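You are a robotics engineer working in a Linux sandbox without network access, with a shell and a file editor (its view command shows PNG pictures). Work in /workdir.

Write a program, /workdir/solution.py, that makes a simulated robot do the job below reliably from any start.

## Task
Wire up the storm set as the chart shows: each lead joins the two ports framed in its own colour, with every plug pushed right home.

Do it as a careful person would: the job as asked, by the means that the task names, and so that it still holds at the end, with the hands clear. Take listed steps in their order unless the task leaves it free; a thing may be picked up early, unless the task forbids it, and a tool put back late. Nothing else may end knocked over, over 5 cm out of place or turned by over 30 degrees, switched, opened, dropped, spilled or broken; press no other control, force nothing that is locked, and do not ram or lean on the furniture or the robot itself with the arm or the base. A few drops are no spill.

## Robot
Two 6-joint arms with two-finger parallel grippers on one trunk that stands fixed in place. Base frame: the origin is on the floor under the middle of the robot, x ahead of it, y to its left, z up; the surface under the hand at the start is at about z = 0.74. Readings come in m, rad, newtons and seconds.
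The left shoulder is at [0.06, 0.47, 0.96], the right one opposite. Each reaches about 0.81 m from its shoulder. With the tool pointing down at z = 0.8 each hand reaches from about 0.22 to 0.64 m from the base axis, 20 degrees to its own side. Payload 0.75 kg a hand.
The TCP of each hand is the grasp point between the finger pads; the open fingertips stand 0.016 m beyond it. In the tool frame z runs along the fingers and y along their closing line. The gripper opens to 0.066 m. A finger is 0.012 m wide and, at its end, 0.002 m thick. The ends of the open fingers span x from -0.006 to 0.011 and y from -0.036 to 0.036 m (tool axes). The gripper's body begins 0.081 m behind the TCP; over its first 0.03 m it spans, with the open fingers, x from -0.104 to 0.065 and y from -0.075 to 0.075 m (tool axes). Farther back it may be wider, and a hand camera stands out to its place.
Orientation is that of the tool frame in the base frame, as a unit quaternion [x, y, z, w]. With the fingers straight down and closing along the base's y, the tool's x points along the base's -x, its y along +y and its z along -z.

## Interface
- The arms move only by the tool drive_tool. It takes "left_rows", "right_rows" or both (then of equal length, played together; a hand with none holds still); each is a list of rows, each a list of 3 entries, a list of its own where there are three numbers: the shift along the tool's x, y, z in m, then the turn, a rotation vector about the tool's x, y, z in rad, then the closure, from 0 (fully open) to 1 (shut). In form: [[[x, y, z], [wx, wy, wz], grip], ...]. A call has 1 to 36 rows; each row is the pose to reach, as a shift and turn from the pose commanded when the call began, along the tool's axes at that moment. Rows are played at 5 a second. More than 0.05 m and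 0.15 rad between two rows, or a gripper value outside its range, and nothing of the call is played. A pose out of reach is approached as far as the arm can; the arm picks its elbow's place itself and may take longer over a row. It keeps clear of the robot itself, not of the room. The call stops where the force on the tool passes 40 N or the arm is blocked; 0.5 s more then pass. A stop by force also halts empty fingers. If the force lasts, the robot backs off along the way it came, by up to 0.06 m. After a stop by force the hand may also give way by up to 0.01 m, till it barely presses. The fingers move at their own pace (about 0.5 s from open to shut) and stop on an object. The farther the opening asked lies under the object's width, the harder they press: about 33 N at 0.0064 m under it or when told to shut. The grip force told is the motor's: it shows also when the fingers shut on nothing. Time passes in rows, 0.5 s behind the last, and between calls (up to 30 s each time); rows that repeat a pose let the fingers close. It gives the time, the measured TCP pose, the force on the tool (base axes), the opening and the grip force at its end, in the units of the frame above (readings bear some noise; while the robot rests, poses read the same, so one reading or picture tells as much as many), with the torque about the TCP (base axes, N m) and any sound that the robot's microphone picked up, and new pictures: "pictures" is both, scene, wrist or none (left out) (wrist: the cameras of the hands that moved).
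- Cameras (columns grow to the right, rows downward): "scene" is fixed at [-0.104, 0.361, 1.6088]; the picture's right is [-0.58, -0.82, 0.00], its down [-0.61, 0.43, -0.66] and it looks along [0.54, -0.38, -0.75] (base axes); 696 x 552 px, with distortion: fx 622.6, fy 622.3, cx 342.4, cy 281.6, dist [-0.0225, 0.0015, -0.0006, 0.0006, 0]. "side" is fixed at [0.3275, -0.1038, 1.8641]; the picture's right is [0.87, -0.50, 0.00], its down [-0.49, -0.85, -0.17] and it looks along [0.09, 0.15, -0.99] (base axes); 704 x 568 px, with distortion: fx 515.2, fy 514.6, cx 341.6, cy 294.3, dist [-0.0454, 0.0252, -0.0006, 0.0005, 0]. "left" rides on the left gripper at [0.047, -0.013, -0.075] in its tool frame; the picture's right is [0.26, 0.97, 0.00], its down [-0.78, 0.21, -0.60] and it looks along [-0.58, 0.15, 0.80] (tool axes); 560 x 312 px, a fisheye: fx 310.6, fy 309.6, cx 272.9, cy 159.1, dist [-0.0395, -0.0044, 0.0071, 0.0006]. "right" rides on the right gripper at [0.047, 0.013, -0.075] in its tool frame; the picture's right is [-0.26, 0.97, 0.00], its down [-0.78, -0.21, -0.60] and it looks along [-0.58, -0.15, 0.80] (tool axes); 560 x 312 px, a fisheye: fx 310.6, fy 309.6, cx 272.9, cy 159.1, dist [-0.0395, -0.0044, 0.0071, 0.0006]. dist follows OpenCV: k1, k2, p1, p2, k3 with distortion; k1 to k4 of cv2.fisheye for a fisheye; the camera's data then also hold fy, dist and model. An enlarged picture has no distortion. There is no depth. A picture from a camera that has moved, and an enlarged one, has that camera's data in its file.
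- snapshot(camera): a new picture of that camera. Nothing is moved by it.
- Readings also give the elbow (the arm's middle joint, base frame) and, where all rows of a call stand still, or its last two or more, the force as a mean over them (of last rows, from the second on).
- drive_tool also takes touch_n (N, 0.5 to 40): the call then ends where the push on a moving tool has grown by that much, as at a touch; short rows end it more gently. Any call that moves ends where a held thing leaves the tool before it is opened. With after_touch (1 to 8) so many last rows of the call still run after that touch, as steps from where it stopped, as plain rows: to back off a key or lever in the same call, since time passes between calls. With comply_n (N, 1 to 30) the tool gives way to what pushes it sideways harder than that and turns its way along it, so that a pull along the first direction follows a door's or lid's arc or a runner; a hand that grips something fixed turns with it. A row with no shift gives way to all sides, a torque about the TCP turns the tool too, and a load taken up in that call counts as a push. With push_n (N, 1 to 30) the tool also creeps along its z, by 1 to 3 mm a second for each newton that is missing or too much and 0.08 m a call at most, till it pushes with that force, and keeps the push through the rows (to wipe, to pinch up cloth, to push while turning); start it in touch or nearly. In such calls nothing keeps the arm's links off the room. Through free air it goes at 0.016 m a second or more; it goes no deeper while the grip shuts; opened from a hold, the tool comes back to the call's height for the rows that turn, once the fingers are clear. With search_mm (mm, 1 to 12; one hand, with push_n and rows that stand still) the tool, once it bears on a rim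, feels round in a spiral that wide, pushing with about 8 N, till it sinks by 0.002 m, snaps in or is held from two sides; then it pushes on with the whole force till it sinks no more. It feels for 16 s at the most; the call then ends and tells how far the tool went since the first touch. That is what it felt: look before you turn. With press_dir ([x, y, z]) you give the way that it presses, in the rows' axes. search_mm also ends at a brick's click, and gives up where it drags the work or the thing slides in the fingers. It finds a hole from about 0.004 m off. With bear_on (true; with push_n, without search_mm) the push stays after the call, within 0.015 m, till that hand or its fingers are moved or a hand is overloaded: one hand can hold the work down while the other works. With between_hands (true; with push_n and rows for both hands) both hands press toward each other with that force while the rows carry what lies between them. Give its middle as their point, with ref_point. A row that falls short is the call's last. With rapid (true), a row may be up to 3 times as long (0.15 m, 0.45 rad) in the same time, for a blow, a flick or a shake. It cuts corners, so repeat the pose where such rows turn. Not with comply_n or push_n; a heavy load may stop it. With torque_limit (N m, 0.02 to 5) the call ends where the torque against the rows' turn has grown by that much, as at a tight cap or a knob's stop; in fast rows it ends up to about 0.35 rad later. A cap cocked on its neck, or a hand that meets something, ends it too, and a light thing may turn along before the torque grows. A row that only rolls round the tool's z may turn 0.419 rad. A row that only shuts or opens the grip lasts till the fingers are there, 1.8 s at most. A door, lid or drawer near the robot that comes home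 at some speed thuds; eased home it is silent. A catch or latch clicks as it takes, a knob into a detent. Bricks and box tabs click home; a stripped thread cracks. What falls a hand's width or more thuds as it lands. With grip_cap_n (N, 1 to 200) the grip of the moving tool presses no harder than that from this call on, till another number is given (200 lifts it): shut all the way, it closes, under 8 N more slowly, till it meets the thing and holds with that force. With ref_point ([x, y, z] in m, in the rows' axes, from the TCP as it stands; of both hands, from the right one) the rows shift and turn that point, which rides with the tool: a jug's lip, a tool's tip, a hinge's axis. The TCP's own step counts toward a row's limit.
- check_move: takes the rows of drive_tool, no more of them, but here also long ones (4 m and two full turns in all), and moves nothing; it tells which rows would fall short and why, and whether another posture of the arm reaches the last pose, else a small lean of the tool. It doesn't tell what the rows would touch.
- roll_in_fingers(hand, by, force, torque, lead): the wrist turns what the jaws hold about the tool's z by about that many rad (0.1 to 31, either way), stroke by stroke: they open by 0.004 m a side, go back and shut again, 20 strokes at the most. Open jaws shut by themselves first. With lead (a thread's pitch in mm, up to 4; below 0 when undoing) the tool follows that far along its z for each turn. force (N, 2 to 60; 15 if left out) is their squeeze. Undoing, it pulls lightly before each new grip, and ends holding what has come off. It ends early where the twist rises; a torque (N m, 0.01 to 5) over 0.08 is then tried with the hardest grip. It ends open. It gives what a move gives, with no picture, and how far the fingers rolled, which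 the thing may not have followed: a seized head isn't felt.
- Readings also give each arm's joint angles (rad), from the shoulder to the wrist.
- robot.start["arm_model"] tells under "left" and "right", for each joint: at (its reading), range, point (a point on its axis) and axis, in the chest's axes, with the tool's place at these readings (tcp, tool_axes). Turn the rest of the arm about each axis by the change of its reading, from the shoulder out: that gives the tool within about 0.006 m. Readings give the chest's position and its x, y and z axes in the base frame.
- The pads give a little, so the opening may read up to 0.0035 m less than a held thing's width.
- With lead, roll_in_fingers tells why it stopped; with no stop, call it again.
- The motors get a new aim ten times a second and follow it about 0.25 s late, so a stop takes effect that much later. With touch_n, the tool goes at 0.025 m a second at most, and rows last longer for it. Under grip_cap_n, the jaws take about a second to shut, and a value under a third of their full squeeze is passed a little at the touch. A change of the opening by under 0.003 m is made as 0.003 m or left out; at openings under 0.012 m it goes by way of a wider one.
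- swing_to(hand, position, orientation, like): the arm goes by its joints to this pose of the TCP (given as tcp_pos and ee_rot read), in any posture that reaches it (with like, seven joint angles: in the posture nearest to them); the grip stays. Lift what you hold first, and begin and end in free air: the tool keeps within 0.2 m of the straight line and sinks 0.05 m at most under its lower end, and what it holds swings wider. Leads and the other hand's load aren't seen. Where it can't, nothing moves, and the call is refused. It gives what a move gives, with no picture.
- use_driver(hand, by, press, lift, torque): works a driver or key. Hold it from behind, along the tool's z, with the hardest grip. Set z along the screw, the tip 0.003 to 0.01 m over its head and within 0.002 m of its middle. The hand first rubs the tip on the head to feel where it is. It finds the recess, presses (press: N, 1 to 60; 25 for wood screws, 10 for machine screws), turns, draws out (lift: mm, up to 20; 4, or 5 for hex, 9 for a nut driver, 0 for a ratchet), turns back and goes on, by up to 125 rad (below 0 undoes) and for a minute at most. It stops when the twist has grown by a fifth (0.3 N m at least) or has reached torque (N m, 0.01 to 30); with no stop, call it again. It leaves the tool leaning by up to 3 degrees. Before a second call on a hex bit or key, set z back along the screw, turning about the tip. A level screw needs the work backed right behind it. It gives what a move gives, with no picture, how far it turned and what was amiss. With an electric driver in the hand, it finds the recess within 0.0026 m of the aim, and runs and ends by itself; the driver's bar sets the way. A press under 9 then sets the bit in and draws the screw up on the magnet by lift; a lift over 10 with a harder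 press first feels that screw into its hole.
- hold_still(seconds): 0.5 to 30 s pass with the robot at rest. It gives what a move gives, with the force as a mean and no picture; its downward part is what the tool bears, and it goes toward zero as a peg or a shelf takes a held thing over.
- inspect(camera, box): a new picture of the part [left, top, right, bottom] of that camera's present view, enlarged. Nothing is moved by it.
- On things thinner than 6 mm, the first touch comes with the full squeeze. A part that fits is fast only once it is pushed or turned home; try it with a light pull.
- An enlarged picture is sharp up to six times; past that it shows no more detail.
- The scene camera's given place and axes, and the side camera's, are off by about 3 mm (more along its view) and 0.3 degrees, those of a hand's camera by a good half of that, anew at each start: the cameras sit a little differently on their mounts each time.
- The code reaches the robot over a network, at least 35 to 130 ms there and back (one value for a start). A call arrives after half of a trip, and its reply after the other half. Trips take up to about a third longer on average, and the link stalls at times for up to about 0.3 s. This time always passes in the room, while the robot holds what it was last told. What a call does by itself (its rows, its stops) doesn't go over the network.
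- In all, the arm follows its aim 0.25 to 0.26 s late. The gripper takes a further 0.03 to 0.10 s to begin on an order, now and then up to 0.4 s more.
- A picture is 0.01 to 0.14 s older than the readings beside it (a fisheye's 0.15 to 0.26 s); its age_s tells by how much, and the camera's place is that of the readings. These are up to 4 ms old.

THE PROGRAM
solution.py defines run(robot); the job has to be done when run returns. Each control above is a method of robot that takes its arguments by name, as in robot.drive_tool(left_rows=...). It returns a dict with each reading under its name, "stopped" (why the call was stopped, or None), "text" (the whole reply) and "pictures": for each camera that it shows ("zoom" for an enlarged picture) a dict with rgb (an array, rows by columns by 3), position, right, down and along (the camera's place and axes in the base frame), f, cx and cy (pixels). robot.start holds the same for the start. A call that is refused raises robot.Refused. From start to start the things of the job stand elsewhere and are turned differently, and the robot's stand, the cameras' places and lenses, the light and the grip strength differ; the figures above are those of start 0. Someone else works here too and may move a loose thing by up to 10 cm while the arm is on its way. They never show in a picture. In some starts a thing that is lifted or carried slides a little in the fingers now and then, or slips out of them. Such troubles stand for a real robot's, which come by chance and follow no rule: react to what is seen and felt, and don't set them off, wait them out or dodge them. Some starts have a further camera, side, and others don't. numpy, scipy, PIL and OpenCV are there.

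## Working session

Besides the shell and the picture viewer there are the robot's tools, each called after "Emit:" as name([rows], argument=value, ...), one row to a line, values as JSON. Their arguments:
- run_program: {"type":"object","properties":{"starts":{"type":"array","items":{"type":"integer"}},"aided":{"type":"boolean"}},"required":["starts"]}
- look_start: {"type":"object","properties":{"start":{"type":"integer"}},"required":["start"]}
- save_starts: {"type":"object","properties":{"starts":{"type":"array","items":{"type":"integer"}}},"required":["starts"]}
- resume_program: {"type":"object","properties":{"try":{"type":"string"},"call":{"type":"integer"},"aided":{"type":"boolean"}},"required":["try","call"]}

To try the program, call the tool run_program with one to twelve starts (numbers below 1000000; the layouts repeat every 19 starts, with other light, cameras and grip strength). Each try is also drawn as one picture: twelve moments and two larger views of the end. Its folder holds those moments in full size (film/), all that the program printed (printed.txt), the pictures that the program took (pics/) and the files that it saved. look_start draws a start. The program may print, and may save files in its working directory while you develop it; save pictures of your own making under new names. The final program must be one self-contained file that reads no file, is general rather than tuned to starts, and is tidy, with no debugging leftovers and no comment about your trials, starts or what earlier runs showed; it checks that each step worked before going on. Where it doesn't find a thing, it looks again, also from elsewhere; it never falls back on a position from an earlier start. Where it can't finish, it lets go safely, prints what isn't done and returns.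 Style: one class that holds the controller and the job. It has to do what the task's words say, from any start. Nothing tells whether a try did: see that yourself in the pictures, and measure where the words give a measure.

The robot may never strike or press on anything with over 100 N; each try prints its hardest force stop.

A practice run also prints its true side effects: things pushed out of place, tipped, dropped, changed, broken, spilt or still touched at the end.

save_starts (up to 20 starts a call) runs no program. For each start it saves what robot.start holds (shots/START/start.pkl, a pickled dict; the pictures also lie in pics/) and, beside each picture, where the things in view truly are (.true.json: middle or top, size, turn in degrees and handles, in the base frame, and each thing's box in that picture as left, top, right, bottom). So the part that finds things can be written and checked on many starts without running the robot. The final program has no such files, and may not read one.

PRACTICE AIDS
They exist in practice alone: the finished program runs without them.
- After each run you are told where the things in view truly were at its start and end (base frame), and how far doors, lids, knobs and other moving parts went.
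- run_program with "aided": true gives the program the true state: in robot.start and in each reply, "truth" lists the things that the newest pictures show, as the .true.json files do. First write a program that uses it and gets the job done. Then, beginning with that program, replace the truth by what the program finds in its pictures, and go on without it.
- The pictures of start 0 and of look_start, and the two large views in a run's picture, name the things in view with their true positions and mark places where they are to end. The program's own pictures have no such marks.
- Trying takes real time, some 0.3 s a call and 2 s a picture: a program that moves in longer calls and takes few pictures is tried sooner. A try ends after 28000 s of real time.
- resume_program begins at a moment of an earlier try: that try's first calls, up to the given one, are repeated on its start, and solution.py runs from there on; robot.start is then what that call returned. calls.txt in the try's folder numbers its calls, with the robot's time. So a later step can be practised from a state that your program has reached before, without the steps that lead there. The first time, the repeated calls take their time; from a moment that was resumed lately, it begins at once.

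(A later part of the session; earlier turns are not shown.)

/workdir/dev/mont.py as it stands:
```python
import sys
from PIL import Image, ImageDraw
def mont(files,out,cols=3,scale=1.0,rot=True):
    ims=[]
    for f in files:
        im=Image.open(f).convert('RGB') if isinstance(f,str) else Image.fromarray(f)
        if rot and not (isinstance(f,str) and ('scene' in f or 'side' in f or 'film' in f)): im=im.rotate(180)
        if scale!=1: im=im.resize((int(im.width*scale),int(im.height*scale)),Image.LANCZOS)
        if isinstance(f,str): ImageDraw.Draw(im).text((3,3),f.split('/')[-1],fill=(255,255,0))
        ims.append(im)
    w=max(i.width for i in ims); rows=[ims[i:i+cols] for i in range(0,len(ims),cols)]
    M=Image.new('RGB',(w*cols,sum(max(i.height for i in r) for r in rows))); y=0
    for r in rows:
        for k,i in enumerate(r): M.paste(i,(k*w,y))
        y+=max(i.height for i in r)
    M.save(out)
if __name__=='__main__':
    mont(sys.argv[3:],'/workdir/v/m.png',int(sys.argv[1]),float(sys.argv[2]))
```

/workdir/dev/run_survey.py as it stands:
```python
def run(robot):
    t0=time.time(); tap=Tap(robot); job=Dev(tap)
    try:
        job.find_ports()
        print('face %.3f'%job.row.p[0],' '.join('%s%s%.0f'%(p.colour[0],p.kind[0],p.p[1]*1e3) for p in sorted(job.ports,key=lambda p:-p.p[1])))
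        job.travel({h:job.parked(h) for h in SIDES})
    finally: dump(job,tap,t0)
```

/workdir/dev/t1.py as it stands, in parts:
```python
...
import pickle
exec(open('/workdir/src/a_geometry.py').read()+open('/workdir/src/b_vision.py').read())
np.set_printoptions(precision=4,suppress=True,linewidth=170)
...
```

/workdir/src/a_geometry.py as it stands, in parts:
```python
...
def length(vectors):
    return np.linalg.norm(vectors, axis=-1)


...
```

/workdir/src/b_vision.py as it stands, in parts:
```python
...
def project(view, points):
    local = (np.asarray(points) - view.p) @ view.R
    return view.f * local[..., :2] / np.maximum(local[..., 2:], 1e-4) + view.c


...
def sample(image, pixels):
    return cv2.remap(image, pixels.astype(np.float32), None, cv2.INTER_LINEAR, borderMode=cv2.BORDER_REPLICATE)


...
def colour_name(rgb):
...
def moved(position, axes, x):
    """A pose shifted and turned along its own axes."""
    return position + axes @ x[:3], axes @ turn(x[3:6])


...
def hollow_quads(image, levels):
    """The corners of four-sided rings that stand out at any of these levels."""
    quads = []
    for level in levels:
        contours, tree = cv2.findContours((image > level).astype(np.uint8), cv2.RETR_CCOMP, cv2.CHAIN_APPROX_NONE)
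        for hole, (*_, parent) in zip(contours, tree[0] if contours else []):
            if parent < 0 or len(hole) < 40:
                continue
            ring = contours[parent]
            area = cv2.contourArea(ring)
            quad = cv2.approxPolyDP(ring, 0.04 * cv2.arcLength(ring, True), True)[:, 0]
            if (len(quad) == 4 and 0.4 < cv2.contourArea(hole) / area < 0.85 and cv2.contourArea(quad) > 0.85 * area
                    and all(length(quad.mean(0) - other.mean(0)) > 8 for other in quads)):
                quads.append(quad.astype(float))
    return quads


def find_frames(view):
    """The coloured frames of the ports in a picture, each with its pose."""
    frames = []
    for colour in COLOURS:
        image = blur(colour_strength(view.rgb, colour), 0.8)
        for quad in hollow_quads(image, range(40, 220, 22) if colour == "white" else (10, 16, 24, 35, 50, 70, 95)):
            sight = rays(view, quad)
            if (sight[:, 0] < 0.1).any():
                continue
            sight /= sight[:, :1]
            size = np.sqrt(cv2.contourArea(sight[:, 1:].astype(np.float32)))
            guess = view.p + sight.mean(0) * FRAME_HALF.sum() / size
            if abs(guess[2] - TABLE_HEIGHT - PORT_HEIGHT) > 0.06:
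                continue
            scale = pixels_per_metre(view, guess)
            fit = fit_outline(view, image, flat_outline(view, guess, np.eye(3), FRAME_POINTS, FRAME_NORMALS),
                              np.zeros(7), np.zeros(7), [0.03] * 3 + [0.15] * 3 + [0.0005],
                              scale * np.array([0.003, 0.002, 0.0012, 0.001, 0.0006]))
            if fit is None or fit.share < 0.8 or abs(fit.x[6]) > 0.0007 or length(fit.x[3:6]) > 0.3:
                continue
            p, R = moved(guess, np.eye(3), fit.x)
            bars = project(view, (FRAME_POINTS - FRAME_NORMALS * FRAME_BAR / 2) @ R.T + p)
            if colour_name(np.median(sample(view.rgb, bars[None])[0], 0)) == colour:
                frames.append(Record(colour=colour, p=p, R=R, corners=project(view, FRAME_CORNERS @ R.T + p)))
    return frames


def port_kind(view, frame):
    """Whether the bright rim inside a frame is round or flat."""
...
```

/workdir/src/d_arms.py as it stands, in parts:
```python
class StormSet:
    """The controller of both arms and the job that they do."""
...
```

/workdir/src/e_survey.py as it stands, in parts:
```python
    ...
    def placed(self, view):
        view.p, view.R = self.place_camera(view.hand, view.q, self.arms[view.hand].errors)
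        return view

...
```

```bash
cd /workdir; for s in 0 2 5 7; do echo == $s; cat runs/010_start$s/notes.txt; done; ls runs/010_start0 runs/010_start0/pics | head -30
```

```text
== 0
calib 31 row [0.5268 0.     0.781 ] yaw 0.55 0.8s
    left [-0.  -0.3  0.6 -1.5 -0.3  0.3] [-0.8  2.   2.2] [ 0.26 -0.19 -0.11]
    right [ 0.4 -0.1  0.1  1.1 -2.1  6. ] [ 0.3 -0.3  1.1] [-0.18  0.03  0.04]
    mm [0.1 0.1 0.2 0.5 0.4 0.3 0.5 1.2 0.9 0.  0.1 0.1 0.1 0.1 0.5 0.4 0.2 0.4 0.4 0.9 0.1 0.1 0.2 0.1 0.5 0.5 0.2 0.2 0.1 0.  0.1]
     [('yellow', 0.42), ('yellow', 0.307), ('red', 0.254), ('red', 0.161), ('white', 0.101), ('blue', 0.051), ('green', 0.001), ('white', -0.104), ('blue', -0.209), ('green', -0.318)]
calib 39 row [0.5282 0.     0.7821] yaw 0.66 0.6s
    left [-0.1 -0.3  0.5 -1.5 -0.1  0.2] [-0.7  1.8  2.1] [ 0.27 -0.17 -0.1 ]
    right [ 0.3  0.  -0.1  1.2 -2.1  5.8] [0.3 0.2 0.4] [-0.29  0.    0.02]
    mm [0.2 0.3 0.6 0.5 0.5 0.1 0.6 0.7 0.8 0.1 0.2 0.4 0.2 0.3 0.7 0.5 0.3 0.1 0.3 0.7 0.2 0.2 0.5 0.1 0.5 0.7 0.3 0.2 0.  0.2 0.9 0.1 0.1 0.2 0.4 0.2 0.1 0.  0.2]
     [('yellow', 0.421), ('yellow', 0.308), ('red', 0.254), ('red', 0.162), ('white', 0.102), ('blue', 0.051), ('green', 0.002), ('white', -0.103), ('blue', -0.208), ('green', -0.318)]
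calib 45 row [0.5278 0.     0.7818] yaw 0.65 0.4s
    left [-0.1 -0.3  0.5 -1.4 -0.1  0.3] [-0.6  1.5  2.2] [ 0.25 -0.17 -0.11]
    right [ 0.3  0.  -0.1  1.1 -2.1  5.8] [0.3 0.2 0.2] [-0.25  0.03  0.03]
    mm [0.2 0.3 0.7 0.5 0.1 0.6 0.7 0.3 0.3 0.4 0.4 0.7 0.4 0.3 0.2 0.2 0.8 0.1 0.3 0.4 0.1 0.6 0.3 0.2 0.1 0.1 0.6 0.1 0.  0.2 0.5 0.2 0.1 0.  0.2 0.3 0.4 0.2 0.3 0.2 0.3 0.4 0.9 0.6 0.2]
     [('yellow', 0.421), ('yellow', 0.308), ('red', 0.254), ('red', 0.161), ('blue', 0.051), ('green', 0.001), ('white', -0.103), ('blue', -0.208), ('green', -0.318)]
calib 45 row [0.5278 0.     0.7818] yaw 0.65 0.5s
    left [-0.1 -0.3  0.5 -1.4 -0.1  0.3] [-0.6  1.5  2.2] [ 0.25 -0.17 -0.11]
    right [ 0.3  0.  -0.1  1.1 -2.1  5.8] [0.3 0.2 0.2] [-0.25  0.03  0.03]
    mm [0.2 0.3 0.7 0.5 0.1 0.6 0.7 0.3 0.3 0.4 0.4 0.7 0.4 0.3 0.2 0.2 0.8 0.1 0.3 0.4 0.1 0.6 0.3 0.2 0.1 0.1 0.6 0.1 0.  0.2 0.5 0.2 0.1 0.  0.2 0.3 0.4 0.2 0.3 0.2 0.3 0.4 0.9 0.6 0.2]
     [('yellow', 0.421), ('yellow', 0.308), ('red', 0.254), ('red', 0.161), ('blue', 0.051), ('green', 0.001), ('white', -0.103), ('blue', -0.208), ('green', -0.318)]
calib 47 row [0.5278 0.     0.782 ] yaw 0.65 0.6s
    left [-0.1 -0.4  0.5 -1.4 -0.1  0.2] [-0.6  1.7  2.1] [ 0.26 -0.17 -0.1 ]
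    right [ 0.4  0.  -0.1  1.2 -2.1  5.8] [0.2 0.1 0.2] [-0.27  0.03  0.04]
    mm [0.2 0.3 0.6 0.5 0.  0.6 0.8 0.2 0.4 0.3 0.4 0.7 0.4 0.3 0.2 0.3 0.7 0.1 0.2 0.4 0.  0.6 0.4 0.2 0.1 0.1 0.6 0.1 0.1 0.2 0.4 0.3 0.1 0.1 0.2 0.5 0.3 0.2 0.3 0.4 1.  0.7 0.2 0.3 0.4 0.4 0.3]
     [('yellow', 0.421), ('yellow', 0.308), ('red', 0.254), ('red', 0.162), ('green', 0.002), ('white', -0.103), ('blue', -0.208), ('green', -0.318)]
calib 47 row [0.5278 0.     0.782 ] yaw 0.65 0.6s
    left [-0.1 -0.4  0.5 -1.4 -0.1  0.2] [-0.6  1.7  2.1] [ 0.26 -0.17 -0.1 ]
    right [ 0.4  0.  -0.1  1.2 -2.1  5.8] [0.2 0.1 0.2] [-0.27  0.03  0.04]
    mm [0.2 0.3 0.6 0.5 0.  0.6 0.8 0.2 0.4 0.3 0.4 0.7 0.4 0.3 0.2 0.3 0.7 0.1 0.2 0.4 0.  0.6 0.4 0.2 0.1 0.1 0.6 0.1 0.1 0.2 0.4 0.3 0.1 0.1 0.2 0.5 0.3 0.2 0.3 0.4 1.  0.7 0.2 0.3 0.4 0.4 0.3]
     [('yellow', 0.421), ('yellow', 0.308), ('red', 0.254), ('red', 0.162), ('green', 0.002), ('white', -0.103), ('blue', -0.208), ('green', -0.318)]
== 2
calib 30 row [0.5224 0.     0.7809] yaw -0.21 0.6s
    left [-0.1 -0.1  0.   1.2  0.   0.5] [-1.3  1.8  1.2] [-0.08 -0.12 -0.07]
    right [ 0.4 -0.1  0.3 -1.5  0.4 -4.1] [ 0.8 -0.5  4. ] [-0.17 -0.22 -0.18]
    mm [0.6 0.3 0.3 0.8 0.3 0.5 1.1 0.5 0.1 0.1 1.5 0.2 0.3 0.5 0.6 0.1 0.4 0.6 0.8 0.2 0.2 0.4 0.1 0.1 0.  0.4 0.3 0.7 0.2 0.6]
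     [('yellow', 0.362), ('yellow', 0.25), ('red', 0.196), ('red', 0.103), ('white', 0.043), ('blue', -0.007), ('green', -0.057), ('white', -0.162), ('blue', -0.266), ('green', -0.376)]
calib 39 row [0.5237 0.     0.7826] yaw -0.12 0.5s
    left [-0.1 -0.1 -0.2  1.2  0.2  0.5] [-1.6  2.4  0.4] [-0.03 -0.09 -0.05]
    right [ 0.3  0.1  0.1 -1.5  0.5 -4.4] [0.3 0.9 2.6] [-0.2  -0.24 -0.18]
    mm [0.4 0.5 0.4 0.8 0.3 0.2 1.  0.4 0.3 0.4 1.2 0.1 0.2 0.3 0.4 0.1 0.8 1.  0.9 0.4 0.2 0.4 0.2 0.1 0.2 0.4 0.1 0.7 1.2 1.1 0.3 0.1 0.3 0.1 0.4 0.4 0.1 0.5 0. ]
     [('yellow', 0.362), ('yellow', 0.25), ('red', 0.196), ('red', 0.103), ('white', 0.043), ('blue', -0.007), ('green', -0.057), ('white', -0.162), ('blue', -0.267), ('green', -0.377)]
calib 48 row [0.523  0.     0.7825] yaw -0.14 0.3s
    left [-0.1 -0.2 -0.1  1.2  0.2  0.5] [-1.1  2.1  0.5] [-0.06 -0.1  -0.06]
    right [ 0.3  0.   0.2 -1.5  0.5 -4.3] [0.4 0.7 2.3] [-0.19 -0.24 -0.19]
    mm [0.5 0.5 0.5 1.  0.2 0.2 0.9 0.3 0.5 0.7 0.2 0.4 0.4 0.4 0.1 1.  0.7 0.9 0.3 0.2 0.3 0.1 0.2 0.4 0.1 0.5 0.9 0.8 0.2 0.1 0.3 0.  0.5 0.5 0.1 0.9 0.2 0.3 0.4 0.4 0.2 0.2 0.4 0.5 0.4 0.6 0.8 1.2]
     [('yellow', 0.363), ('yellow', 0.25), ('red', 0.196), ('red', 0.103), ('white', 0.043), ('blue', -0.007), ('green', -0.057), ('white', -0.162), ('blue', -0.267), ('green', -0.377)]
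calib 48 row [0.523  0.     0.7825] yaw -0.14 0.4s
    left [-0.1 -0.2 -0.1  1.2  0.2  0.5] [-1.1  2.1  0.5] [-0.06 -0.1  -0.06]
    right [ 0.3  0.   0.2 -1.5  0.5 -4.3] [0.4 0.7 2.3] [-0.19 -0.24 -0.19]
    mm [0.5 0.5 0.5 1.  0.2 0.2 0.9 0.3 0.5 0.7 0.2 0.4 0.4 0.4 0.1 1.  0.7 0.9 0.3 0.2 0.3 0.1 0.2 0.4 0.1 0.5 0.9 0.8 0.2 0.1 0.3 0.  0.5 0.5 0.1 0.9 0.2 0.3 0.4 0.4 0.2 0.2 0.4 0.5 0.4 0.6 0.8 1.2]
     [('yellow', 0.363), ('yellow', 0.25), ('red', 0.196), ('red', 0.103), ('white', 0.043), ('blue', -0.007), ('green', -0.057), ('white', -0.162), ('blue', -0.267), ('green', -0.377)]
calib 52 row [0.5231 0.     0.7825] yaw -0.13 0.5s
    left [-0.1 -0.2 -0.1  1.3  0.2  0.5] [-1.2  2.1  0.5] [-0.05 -0.09 -0.05]
    right [ 0.3  0.   0.2 -1.5  0.5 -4.3] [0.4 0.6 2.4] [-0.21 -0.24 -0.18]
    mm [0.5 0.6 0.6 0.9 0.3 0.3 0.8 0.4 0.4 0.6 0.3 0.4 0.4 0.4 0.2 1.2 0.6 0.9 0.3 0.3 0.3 0.1 0.1 0.4 0.1 0.4 0.8 0.8 0.2 0.1 0.3 0.1 0.4 0.5 0.  1.  0.2 0.4 0.4 0.4 0.3 0.4 0.5 0.4 0.5 0.8 1.1 0.5 0.3
 0.2 0.5 0.6]
     [('yellow', 0.363), ('yellow', 0.25), ('red', 0.196), ('red', 0.103), ('blue', -0.007), ('green', -0.057), ('white', -0.162), ('blue', -0.266), ('green', -0.377)]
calib 52 row [0.5231 0.     0.7825] yaw -0.13 0.4s
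    left [-0.1 -0.2 -0.1  1.3  0.2  0.5] [-1.2  2.1  0.5] [-0.05 -0.09 -0.05]
    right [ 0.3  0.   0.2 -1.5  0.5 -4.3] [0.4 0.6 2.4] [-0.21 -0.24 -0.18]
    mm [0.5 0.6 0.6 0.9 0.3 0.3 0.8 0.4 0.4 0.6 0.3 0.4 0.4 0.4 0.2 1.2 0.6 0.9 0.3 0.3 0.3 0.1 0.1 0.4 0.1 0.4 0.8 0.8 0.2 0.1 0.3 0.1 0.4 0.5 0.  1.  0.2 0.4 0.4 0.4 0.3 0.4 0.5 0.4 0.5 0.8 1.1 0.5 0.3
 0.2 0.5 0.6]
     [('yellow', 0.363), ('yellow', 0.25), ('red', 0.196), ('red', 0.103), ('blue', -0.007), ('green', -0.057), ('white', -0.162), ('blue', -0.266), ('green', -0.377)]
== 5
calib 27 row [0.427  0.     0.7833] yaw -0.74 0.7s
    left [ 2.1 -0.3  0.2 -3.  -2.7 -1.2] [0.8 2.4 1.1] [-0.05 -0.04 -0.03]
    right [-2.2 -0.6 -0.   6.   1.  -1.5] [-2.8  2.   2.4] [-0.03  0.29  0.2 ]
    mm [0.2 0.2 1.3 0.6 1.2 0.9 0.  0.5 0.2 0.5 1.  0.1 0.8 0.7 0.  0.1 0.2 0.8 0.2 0.3 0.5 0.1 1.  0.1 0.4 0.2 0.6]
     [('yellow', 0.262), ('yellow', 0.149), ('red', 0.095), ('red', 0.002), ('white', -0.058), ('blue', -0.107), ('green', -0.158), ('white', -0.263), ('blue', -0.367), ('green', -0.476)]
calib 35 row [0.4271 0.     0.7851] yaw -0.67 0.4s
    left [ 2.  -0.4  0.1 -3.  -2.5 -1.3] [1.6 3.  0.5] [-0.03 -0.09 -0.07]
    right [-2.2 -0.7 -0.1  6.   1.1 -1.5] [-1.6  1.5  1.9] [-0.17  0.19  0.14]
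    mm [0.3 0.4 0.9 0.6 1.5 1.  0.2 0.5 0.3 0.5 0.7 0.1 0.4 0.5 0.5 0.2 0.4 0.9 0.4 0.1 0.8 0.6 1.4 0.2 0.3 0.3 0.5 0.3 1.1 0.2 0.4 0.4 0.1 0.3 0.3]
     [('yellow', 0.263), ('yellow', 0.15), ('red', 0.096), ('red', 0.003), ('white', -0.056), ('blue', -0.106), ('green', -0.156), ('white', -0.261), ('blue', -0.366), ('green', -0.474)]
calib 39 row [0.4272 0.     0.7852] yaw -0.71 0.4s
    left [ 2.  -0.4  0.  -3.  -2.5 -1.3] [1.4 3.1 0.5] [-0.02 -0.08 -0.07]
    right [-2.2 -0.7 -0.1  6.   1.1 -1.5] [-1.3  1.7  2. ] [-0.13  0.15  0.11]
    mm [0.3 0.4 0.9 1.6 1.  0.4 0.3 0.1 0.4 0.6 0.2 0.5 0.6 0.3 0.4 0.2 0.8 0.6 0.2 0.3 0.3 0.2 0.3 1.1 0.2 0.4 0.5 0.1 0.2 0.4 0.8 0.  0.1 0.1 0.2 0.1 0.3 0.2 0.3]
     [('yellow', 0.263), ('yellow', 0.15), ('red', 0.096), ('red', 0.003), ('white', -0.057), ('blue', -0.106), ('white', -0.261), ('blue', -0.366), ('green', -0.474)]
calib 39 row [0.4272 0.     0.7852] yaw -0.71 0.5s
    left [ 2.  -0.4  0.  -3.  -2.5 -1.3] [1.4 3.1 0.5] [-0.02 -0.08 -0.07]
    right [-2.2 -0.7 -0.1  6.   1.1 -1.5] [-1.3  1.7  2. ] [-0.13  0.15  0.11]
    mm [0.3 0.4 0.9 1.6 1.  0.4 0.3 0.1 0.4 0.6 0.2 0.5 0.6 0.3 0.4 0.2 0.8 0.6 0.2 0.3 0.3 0.2 0.3 1.1 0.2 0.4 0.5 0.1 0.2 0.4 0.8 0.  0.1 0.1 0.2 0.1 0.3 0.2 0.3]
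     [('yellow', 0.263), ('yellow', 0.15), ('red', 0.096), ('red', 0.003), ('white', -0.057), ('blue', -0.106), ('white', -0.261), ('blue', -0.366), ('green', -0.474)]
calib 44 row [0.4272 0.     0.7849] yaw -0.69 0.7s
    left [ 2.  -0.4  0.  -3.  -2.5 -1.3] [1.6 2.9 0.5] [-0.01 -0.1  -0.08]
    right [-2.2 -0.7 -0.1  6.   1.1 -1.5] [-1.3  1.6  2.1] [-0.13  0.16  0.11]
    mm [0.3 0.3 0.9 1.5 1.1 0.5 0.3 0.1 0.5 0.6 0.3 0.5 0.6 0.3 0.3 0.1 0.7 0.6 0.2 0.2 0.4 0.1 0.3 1.1 0.2 0.5 0.5 0.1 0.2 0.5 0.7 0.  0.1 0.2 0.2 0.3 0.1 0.2 0.2 0.4 1.  0.2 0.3 0.4]
     [('yellow', 0.263), ('yellow', 0.15), ('red', 0.096), ('red', 0.003), ('blue', -0.106), ('green', -0.156), ('white', -0.261), ('blue', -0.365), ('green', -0.474)]
calib 45 row [0.4272 0.     0.7851] yaw -0.70 0.8s
    left [ 2.  -0.4  0.  -3.  -2.5 -1.3] [1.7 3.  0.4] [-0.01 -0.1  -0.09]
    right [-2.2 -0.8 -0.1  6.   1.1 -1.5] [-1.1  1.8  2.1] [-0.11  0.13  0.1 ]
    mm [0.3 0.3 0.8 1.5 1.1 0.5 0.3 0.1 0.5 0.6 0.2 0.5 0.6 0.3 0.3 0.2 0.7 0.5 0.2 0.1 0.3 0.1 0.3 0.9 0.2 0.5 0.5 0.1 0.3 0.6 0.7 0.  0.1 0.3 0.2 0.2 0.1 0.2 0.2 0.4 1.  0.4 0.3 0.4 0.7]
     [('yellow', 0.263), ('yellow', 0.15), ('red', 0.096), ('red', 0.003), ('blue', -0.106), ('green', -0.156), ('white', -0.261), ('blue', -0.365), ('green', -0.474)]
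== 7
calib 30 row [0.4733 0.     0.7819] yaw -0.50 0.6s
    left [ 1.1 -0.2  0.  -1.8 -0.9 -1.1] [-1.   1.2  0.1] [-0.13  0.01  0.03]
    right [-0.3 -0.1  0.3  0.3  1.  -2.3] [-0.6 -1.   4.1] [-0.21 -0.04 -0.04]
    mm [0.6 0.2 0.3 0.1 0.3 1.  0.7 0.1 0.2 0.3 1.2 0.3 0.2 0.6 0.3 0.2 0.7 0.7 0.7 0.3 0.3 0.2 0.4 0.2 0.1 0.3 0.3 0.1 0.1 0.4]
     [('yellow', 0.363), ('yellow', 0.251), ('red', 0.197), ('red', 0.104), ('white', 0.044), ('blue', -0.006), ('green', -0.056), ('white', -0.161), ('blue', -0.266), ('green', -0.376)]
calib 38 row [0.4746 0.     0.7823] yaw -0.47 0.4s
    left [ 1.  -0.  -0.2 -1.8 -0.8 -1.2] [-1.3  1.5 -0. ] [-0.11  0.02  0.04]
    right [-0.5  0.   0.1  0.3  1.1 -2.5] [-1.3 -0.3  3.8] [-0.2  -0.02 -0.01]
    mm [0.7 0.3 0.3 0.3 0.1 1.  0.5 0.3 0.6 0.9 0.8 0.3 0.1 0.4 0.2 0.2 1.2 0.5 0.7 0.4 0.  0.3 0.4 0.1 0.  0.3 0.4 0.2 0.9 0.3 0.4 0.1 0.6 0.  0.2 0.6 0.2 0.8]
     [('yellow', 0.363), ('yellow', 0.25), ('red', 0.196), ('red', 0.103), ('white', 0.043), ('blue', -0.007), ('green', -0.057), ('white', -0.162), ('blue', -0.267), ('green', -0.377)]
calib 45 row [0.4742 0.     0.782 ] yaw -0.47 0.6s
    left [ 1.1 -0.1 -0.2 -1.8 -0.8 -1.2] [-1.1  1.2  0.2] [-0.13  0.03  0.04]
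    right [-0.4  0.   0.1  0.3  1.1 -2.5] [-1.2 -0.4  3.7] [-0.18 -0.02 -0.01]
    mm [0.6 0.2 0.5 0.4 0.1 0.9 0.5 1.  0.5 0.2 0.1 0.5 0.3 0.2 1.4 0.6 0.6 0.3 0.3 0.5 0.1 0.  0.3 0.3 0.1 0.7 0.3 0.3 0.2 0.6 0.1 0.2 0.6 0.2 1.1 0.5 0.2 0.4 0.3 0.1 0.3 0.2 0.4 0.5 0.5]
     [('yellow', 0.363), ('yellow', 0.251), ('red', 0.197), ('red', 0.104), ('white', 0.043), ('blue', -0.007), ('green', -0.057), ('white', -0.162), ('blue', -0.267), ('green', -0.377)]
calib 46 row [0.4742 0.     0.7821] yaw -0.47 0.5s
    left [ 1.1 -0.  -0.2 -1.8 -0.8 -1.1] [-1.   1.3  0.1] [-0.13  0.02  0.04]
    right [-0.4  0.   0.1  0.3  1.1 -2.5] [-1.2 -0.4  3.7] [-0.18 -0.02 -0.01]
    mm [0.5 0.2 0.5 0.4 0.2 0.8 0.5 1.  0.5 0.2 0.1 0.5 0.3 0.2 1.4 0.5 0.6 0.2 0.3 0.5 0.2 0.  0.3 0.3 0.1 0.7 0.3 0.3 0.2 0.6 0.1 0.2 0.6 0.1 1.1 0.5 0.3 0.4 0.3 0.1 0.3 0.2 0.5 0.5 0.6 0.2]
     [('yellow', 0.363), ('yellow', 0.251), ('red', 0.197), ('red', 0.103), ('white', 0.043), ('blue', -0.007), ('green', -0.057), ('white', -0.162), ('blue', -0.267), ('green', -0.377)]
calib 50 row [0.4742 0.     0.782 ] yaw -0.46 0.6s
    left [ 1.1 -0.  -0.2 -1.8 -0.8 -1.1] [-0.9  1.2  0.1] [-0.13  0.03  0.04]
    right [-0.4  0.   0.1  0.3  1.1 -2.5] [-1.3 -0.6  3.8] [-0.2  -0.01 -0.01]
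    mm [0.5 0.2 0.4 0.4 0.2 0.8 0.5 1.1 0.4 0.2 0.1 0.5 0.3 0.2 1.5 0.5 0.5 0.2 0.3 0.6 0.2 0.  0.3 0.4 0.  0.7 0.4 0.3 0.2 0.6 0.1 0.3 0.6 0.1 1.2 0.5 0.3 0.5 0.2 0.4 0.2 0.4 0.4 0.5 0.2 0.2 0.4 0.1 1.
 0.2]
     [('yellow', 0.363), ('yellow', 0.251), ('red', 0.197), ('red', 0.104), ('blue', -0.006), ('green', -0.057), ('white', -0.162), ('blue', -0.267), ('green', -0.377)]
calib 50 row [0.4742 0.     0.782 ] yaw -0.46 0.5s
    left [ 1.1 -0.  -0.2 -1.8 -0.8 -1.1] [-0.9  1.2  0.1] [-0.13  0.03  0.04]
    right [-0.4  0.   0.1  0.3  1.1 -2.5] [-1.3 -0.6  3.8] [-0.2  -0.01 -0.01]
    mm [0.5 0.2 0.4 0.4 0.2 0.8 0.5 1.1 0.4 0.2 0.1 0.5 0.3 0.2 1.5 0.5 0.5 0.2 0.3 0.6 0.2 0.  0.3 0.4 0.  0.7 0.4 0.3 0.2 0.6 0.1 0.3 0.6 0.1 1.2 0.5 0.3 0.5 0.2 0.4 0.2 0.4 0.4 0.5 0.2 0.2 0.4 0.1 1.
 0.2]
     [('yellow', 0.363), ('yellow', 0.251), ('red', 0.197), ('red', 0.104), ('blue', -0.006), ('green', -0.057), ('white', -0.162), ('blue', -0.267), ('green', -0.377)]
runs/010_start0:
calls.txt
film
film.png
log.pkl
notes.txt
pics
printed.txt
solution.py

runs/010_start0/pics:
000_left.json
000_left.png
000_right.json
000_right.png
000_scene.json
000_scene.png
000_side.json
000_side.png
004_zoom.json
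004_zoom.png
005_zoom.json
005_zoom.png
008_zoom.json
008_zoom.png
009_zoom.json
009_zoom.png
011_zoom.json
011_zoom.png
012_zoom.json
```

View /workdir/runs/010_start0/film.png

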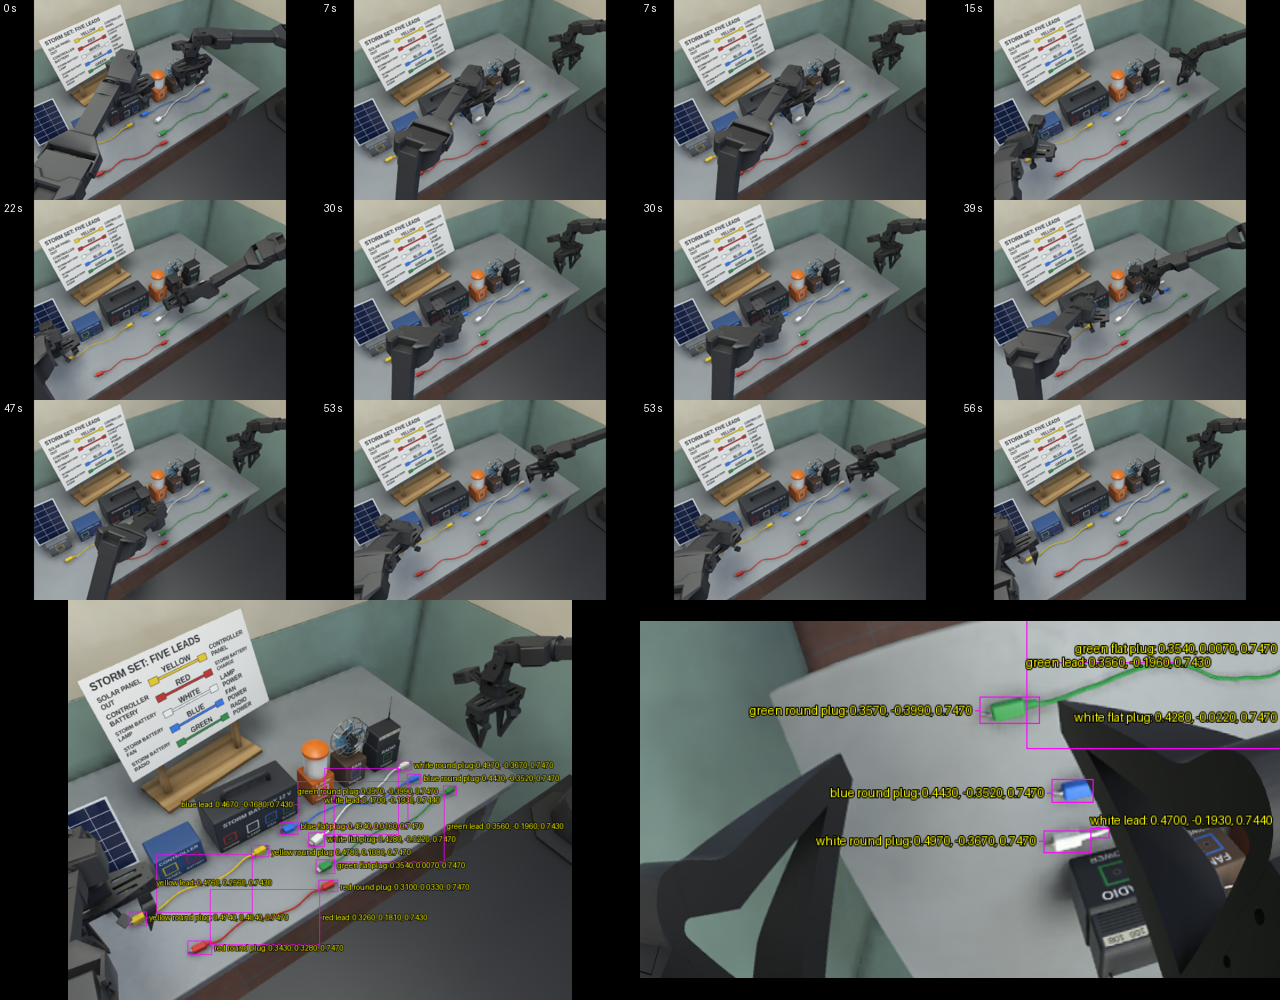

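```bash
cd /workdir; cat > dev/off.py <<'EOF'
import sys,time,pickle; sys.path.insert(0,'/workdir/dev')
import glob
SRC=''.join(open(f).read() for f in sorted(glob.glob('/workdir/src/*.py')))
exec(SRC)
from mont import mont
np.set_printoptions(precision=4,suppress=True,linewidth=200)
def load(name):
    return pickle.load(open(f'/workdir/runs/{name}/log.pkl','rb'))
def job_of(L):
    j=StormSet.__new__(StormSet); vars(j).update(L['state']); return j
EOF
cat > dev/t2.py <<'EOF'
exec(open('/workdir/dev/off.py').read())
L=load('010_start0'); vs=[v for v in L['views'] if v.tag=='study_ports']
for v in vs: print(v.hand,v.rgb.shape,v.f,[(f.colour,f.p) for f in find_frames(v)])
mont([v.rgb for v in vs[:12]],'/workdir/v/m.png',4,0.55)
EOF
python3 dev/t2.py
```

```text
left (560, 560, 3) 845.8 [('yellow', array([0.5234, 0.4211, 0.7821]))]
right (560, 560, 3) 931.2 [('white', array([ 0.5296, -0.1031,  0.782 ]))]
left (560, 560, 3) 904.3 [('yellow', array([0.525 , 0.3081, 0.7819]))]
right (560, 560, 3) 912.9 [('blue', array([ 0.5308, -0.2078,  0.7818]))]
left (560, 560, 3) 898.5 [('red', array([0.5252, 0.2542, 0.7821]))]
right (560, 560, 3) 900.4 [('green', array([ 0.5321, -0.3183,  0.7819]))]
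left (560, 560, 3) 911.6 [('red', array([0.5255, 0.1616, 0.7824]))]
left (560, 560, 3) 909.6 []
left (560, 560, 3) 926.4 []
left (560, 560, 3) 922.3 [('green', array([0.5284, 0.0015, 0.7822]))]
left (560, 560, 3) 923.0 []
```

View /workdir/v/m.png

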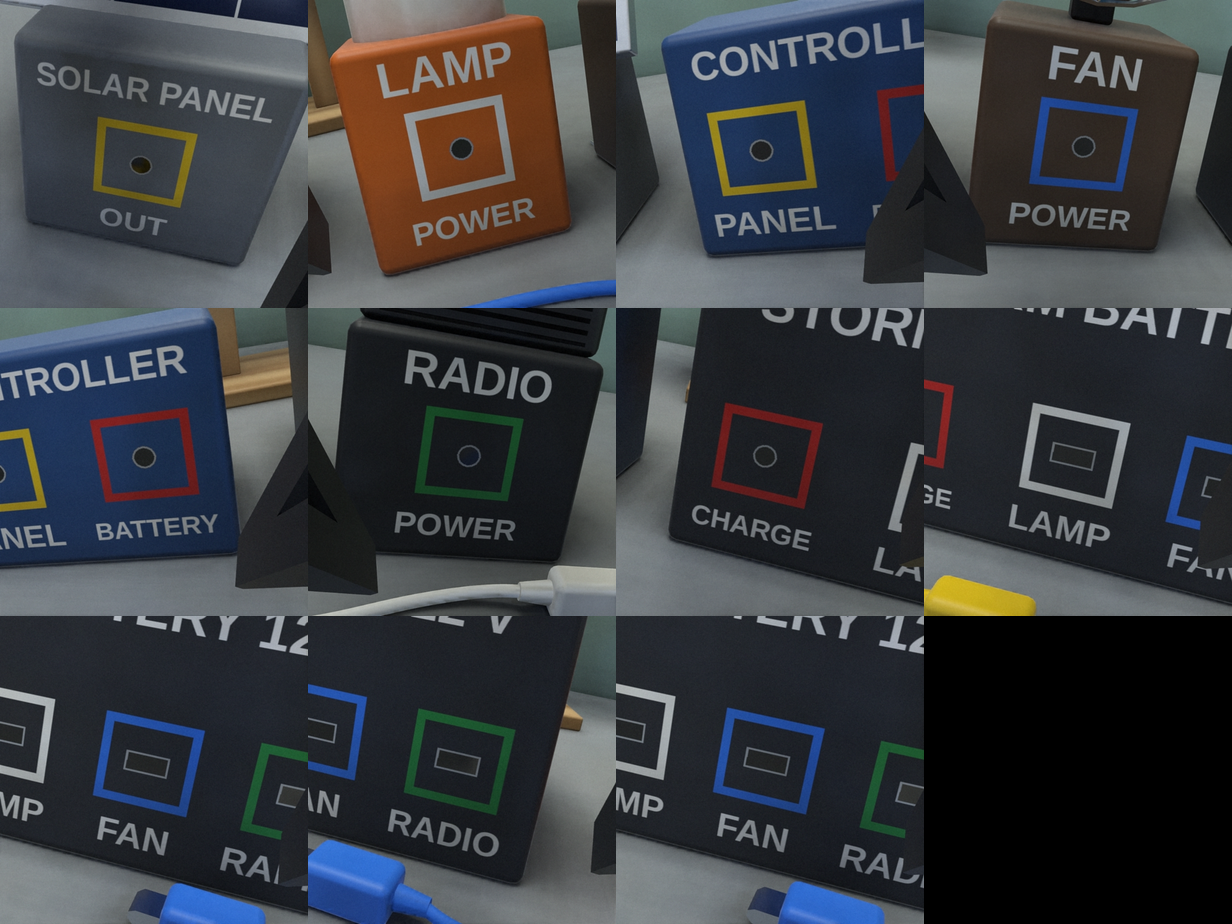

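```bash
cd /workdir; python3 - <<'EOF'
p='src/b_vision.py'; s=open(p).read()
s=s.replace("""                    and all(length(quad.mean(0) - other.mean(0)) > 8 for other in quads)):""","""                    and all(length(other - quad[0]).min() > 6 for other in quads)):""")
s=s.replace("""            if colour_name(np.median(sample(view.rgb, bars[None])[0], 0)) == colour:
                frames.append""","""            if (colour_name(np.median(sample(view.rgb, bars[None])[0], 0)) == colour
                    and all(length(p - other.p) > 0.02 for other in frames)):
                frames.append""")
open(p,'w').write(s)
EOF
cat > dev/t2.py <<'EOF'
exec(open('/workdir/dev/off.py').read())
for s in (0,2,5,7):
  L=load('010_start%d'%s); j=job_of(L)
  print(s)
  for v in L['views']:
    t=time.time(); fs=find_frames(j.placed(v)); print('  ',v.tag,v.hand,'%.2f'%(time.time()-t),[(f.colour[0]+(port_kind(v,f)[0] if v.tag=='study_ports' else ''),(f.p*1e3).round().astype(int).tolist()) for f in fs])
EOF
python3 dev/t2.py | head -80
```

```text
0
   find_row left 0.07 [('y', [524, 308, 782]), ('r', [525, 255, 782]), ('r', [524, 162, 783]), ('w', [525, 103, 783])]
   find_row right 0.04 [('w', [528, -104, 782]), ('b', [529, -208, 782]), ('g', [529, -316, 783])]
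   sweep left 0.05 [('r', [524, 160, 784]), ('w', [525, 101, 783]), ('b', [527, 51, 782]), ('g', [528, 2, 782])]
   sweep right 0.01 []
   sweep left 0.06 [('y', [521, 419, 784]), ('y', [524, 308, 782]), ('r', [525, 254, 782]), ('r', [524, 162, 783])]
   sweep right 0.04 [('b', [530, -209, 782]), ('g', [531, -318, 783])]
   sweep left 0.04 [('y', [522, 421, 783])]
   sweep right 0.04 [('w', [529, -103, 782]), ('b', [529, -207, 783]), ('g', [528, 2, 782])]
   look_along_row left 0.07 [('y', [524, 308, 782]), ('r', [526, 162, 782]), ('r', [525, 254, 782]), ('w', [526, 103, 782])]
   look_along_row right 0.03 [('b', [529, -210, 783]), ('g', [531, -318, 782])]
   look_along_row left 0.07 [('y', [522, 419, 783]), ('y', [524, 308, 782]), ('r', [525, 254, 782])]
   look_along_row right 0.02 [('g', [530, -317, 783])]
   study_ports left 0.04 [('yr', [523, 421, 782])]
   study_ports right 0.03 [('wr', [529, -103, 782])]
   study_ports left 0.04 [('yr', [525, 308, 782])]
   study_ports right 0.02 [('br', [530, -208, 782])]
   study_ports left 0.03 [('rr', [525, 254, 782])]
   study_ports right 0.02 [('gr', [532, -318, 782])]
   study_ports left 0.02 [('rr', [525, 162, 782])]
   study_ports left 0.02 [('wf', [526, 101, 782])]
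   study_ports left 0.03 [('bf', [527, 52, 782])]
   study_ports left 0.02 [('gf', [528, 1, 782])]
   look_along_row left 0.05 [('w', [526, 102, 783]), ('b', [527, 52, 782]), ('g', [528, 2, 782])]
   look_along_row right 0.04 [('w', [529, -103, 782]), ('b', [527, 51, 782]), ('g', [528, 1, 782])]
   look_along_row left 0.06 [('y', [525, 308, 782]), ('r', [525, 255, 782])]
   look_along_row right 0.04 [('b', [530, -209, 781]), ('g', [531, -318, 781])]
   look_along_row left 0.04 [('y', [523, 421, 783])]
   look_along_row right 0.01 []
   study_ports left 0.03 [('bf', [527, 51, 782])]
   look_along_row left 0.04 [('r', [525, 162, 783]), ('w', [526, 102, 783])]
   look_along_row right 0.04 [('w', [529, -104, 782]), ('b', [531, -208, 782])]
   look_along_row left 0.04 [('y', [522, 421, 783])]
   look_along_row right 0.01 []
2
   find_row left 0.08 [('y', [521, 361, 784]), ('y', [524, 250, 782]), ('r', [523, 197, 782]), ('r', [521, 105, 783])]
   find_row right 0.05 [('w', [522, -162, 783]), ('b', [521, -266, 783])]
   sweep left 0.07 [('r', [523, 195, 783]), ('r', [522, 103, 784]), ('w', [522, 43, 784]), ('b', [522, -6, 783])]
   sweep right 0.05 [('g', [523, -377, 782])]
   sweep left 0.09 [('y', [522, 362, 784]), ('y', [524, 250, 782]), ('r', [523, 197, 782])]
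   sweep right 0.07 [('w', [523, -162, 783]), ('b', [523, -266, 782]), ('g', [522, -375, 783])]
   sweep left 0.04 [('y', [523, 364, 784])]
   sweep right 0.07 [('w', [523, -161, 783]), ('w', [522, 43, 784]), ('b', [523, -7, 783]), ('g', [524, -57, 782])]
   look_along_row left 0.06 [('y', [524, 250, 782]), ('r', [524, 196, 782])]
   look_along_row right 0.08 [('w', [521, -164, 784]), ('b', [522, -267, 783]), ('g', [522, -58, 783])]
   look_along_row left 0.05 [('y', [523, 362, 784])]
   look_along_row right 0.04 [('b', [521, -266, 782]), ('g', [520, -375, 783])]
   study_ports left 0.04 [('yr', [523, 363, 783])]
   study_ports right 0.03 [('gf', [523, -57, 783])]
   study_ports left 0.04 [('yr', [524, 250, 782])]
   study_ports right 0.06 [('wr', [523, -162, 783])]
   study_ports left 0.03 [('rr', [524, 196, 782])]
   study_ports right 0.04 [('br', [523, -266, 782])]
   study_ports left 0.02 [('rr', [523, 103, 783])]
   study_ports right 0.03 [('gr', [523, -376, 782])]
   study_ports left 0.03 [('wf', [523, 43, 783])]
   study_ports left 0.03 [('bf', [523, -7, 783])]
   look_along_row left 0.05 [('r', [522, 103, 783]), ('w', [523, 44, 783]), ('b', [523, -6, 783]), ('g', [523, -56, 783])]
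   look_along_row right 0.06 [('w', [523, 43, 783]), ('b', [523, -7, 783]), ('g', [523, -56, 782])]
   look_along_row left 0.05 [('y', [523, 362, 784]), ('y', [524, 250, 782])]
   look_along_row right 0.03 [('b', [523, -267, 782])]
   look_along_row left 0.04 [('y', [523, 364, 784])]
   look_along_row right 0.03 [('g', [522, -377, 782])]
   study_ports left 0.03 [('wf', [523, 43, 782])]
   look_along_row left 0.03 [('r', [523, 104, 783]), ('r', [524, 196, 782])]
   look_along_row right 0.03 [('w', [523, -162, 782])]
   look_along_row left 0.04 [('y', [523, 363, 783])]
   look_along_row right 0.03 [('g', [522, -377, 782])]
5
   find_row left 0.05 [('y', [430, 150, 784]), ('r', [429, 96, 785])]
   find_row right 0.04 [('w', [424, -260, 785]), ('g', [425, -156, 784])]
   sweep left 0.06 [('y', [429, 149, 785]), ('r', [428, 95, 785]), ('r', [426, 3, 786]), ('w', [426, -57, 786])]
   sweep right 0.05 [('b', [423, -365, 785]), ('g', [421, -474, 785])]
   sweep left 0.05 [('y', [429, 263, 786]), ('y', [429, 151, 785])]
   sweep right 0.06 [('w', [424, -261, 785]), ('b', [422, -365, 786]), ('g', [425, -157, 785])]
   sweep left 0.02 []
   sweep right 0.08 [('r', [426, 4, 787]), ('w', [426, -56, 786]), ('b', [426, -105, 785]), ('g', [426, -155, 785])]
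   look_along_row left 0.07 [('y', [430, 150, 785]), ('y', [430, 263, 785]), ('r', [429, 96, 784])]
   look_along_row right 0.05 [('w', [424, -261, 785]), ('g', [426, -157, 784])]
   look_along_row left 0.04 [('y', [429, 262, 786])]Exception ignored on flushing sys.stdout:
BrokenPipeError: [Errno 32] Broken pipe
```

```bash
cd /workdir; cat > dev/t3.py <<'EOF'
exec(open('/workdir/dev/off.py').read())
ims=[]
for s in (0,2,5,7):
  L=load('010_start%d'%s); j=job_of(L)
  vs=[v for v in L['views'] if v.tag=='sweep']
  for v in (vs[2],vs[3]):
    j.placed(v); arm=j.arms[v.hand]; im=cv2.resize(v.rgb,None,fx=2,fy=2,interpolation=cv2.INTER_CUBIC)
    print(s,v.hand,v.rgb.shape,v.f,v.c,v.opening,arm.mount[0])
    P=np.array([[x,y*v.opening/2,0.016] for x in (-0.001,0.008) for y in (-1,1)])
    for err,col in ((np.zeros(6),(255,0,0)),(arm.errors[6:],(0,255,0))):
        p,R=moved(*arm.mount,err); w=Record(p=p,R=R,f=v.f,c=v.c)
        for u in project(w,P): cv2.circle(im,tuple((u*2+.5).round().astype(int).tolist()),3,col,-1)
    ims.append(im)
mont(ims[:6],'/workdir/v/m.png',3,0.55)
EOF
python3 dev/t3.py
```

```text
0 left (560, 560, 3) 453.0 [281.8 282.3] 0.0659 [ 0.0475 -0.0128 -0.0759]
0 right (560, 560, 3) 453.0 [281.8 282.3] 0.0659 [ 0.0473  0.0123 -0.0757]
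2 left (560, 560, 3) 453.0 [281.8 282.3] 0.0661 [ 0.047  -0.0126 -0.0756]
2 right (560, 560, 3) 453.0 [281.8 282.3] 0.0661 [ 0.0476  0.0125 -0.0756]
5 left (560, 560, 3) 453.0 [281.8 282.3] 0.0659 [ 0.047  -0.0125 -0.0758]
5 right (560, 560, 3) 453.0 [281.8 282.3] 0.0659 [ 0.0468  0.0127 -0.0756]
7 left (560, 560, 3) 453.0 [281.8 282.3] 0.066 [ 0.0467 -0.0125 -0.0751]
7 right (560, 560, 3) 453.0 [281.8 282.3] 0.066 [ 0.0469  0.0127 -0.0758]
```

View /workdir/v/m.png

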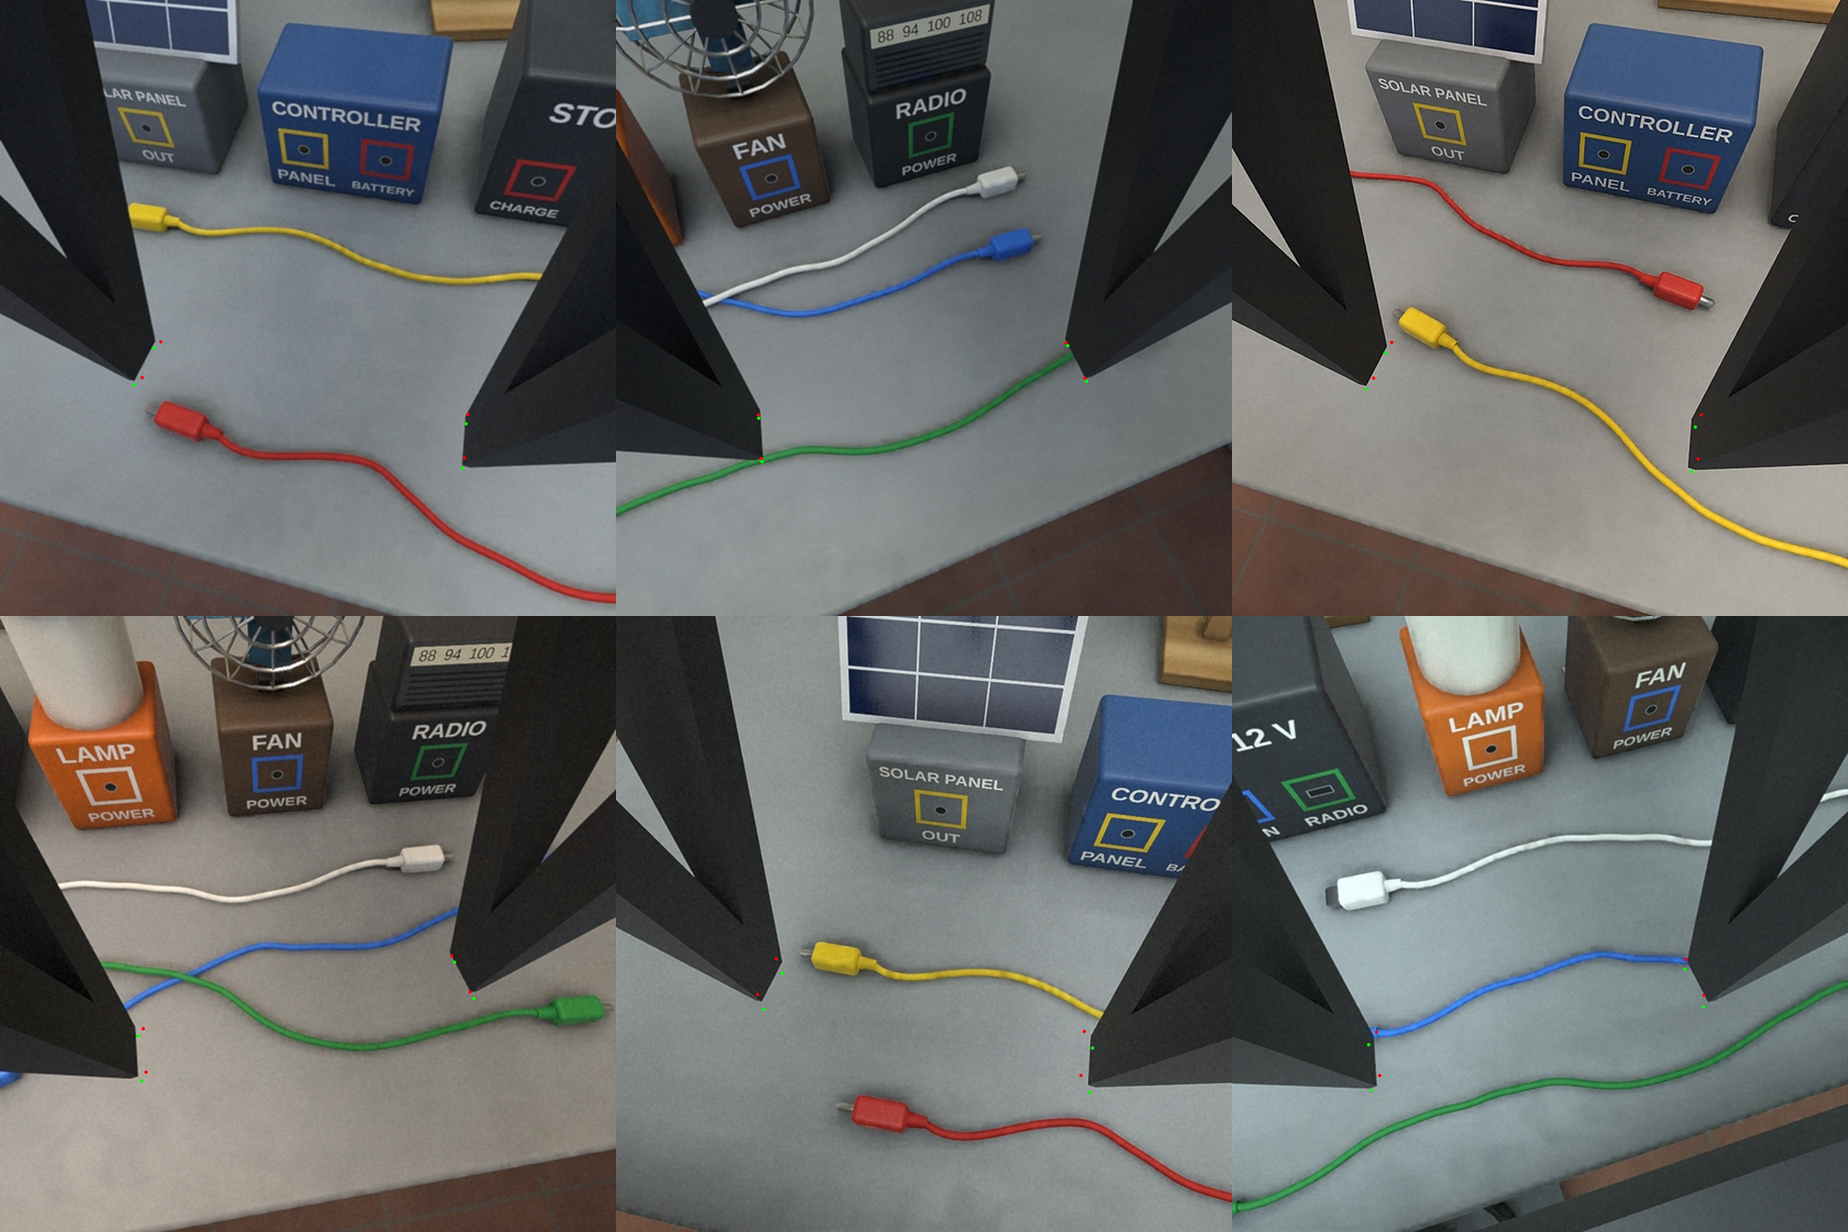

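```bash
cd /workdir; cat src/*.py dev/harness.py dev/run_survey.py > solution.py; python3 -c "import solution"
```

```text
(no output)
```

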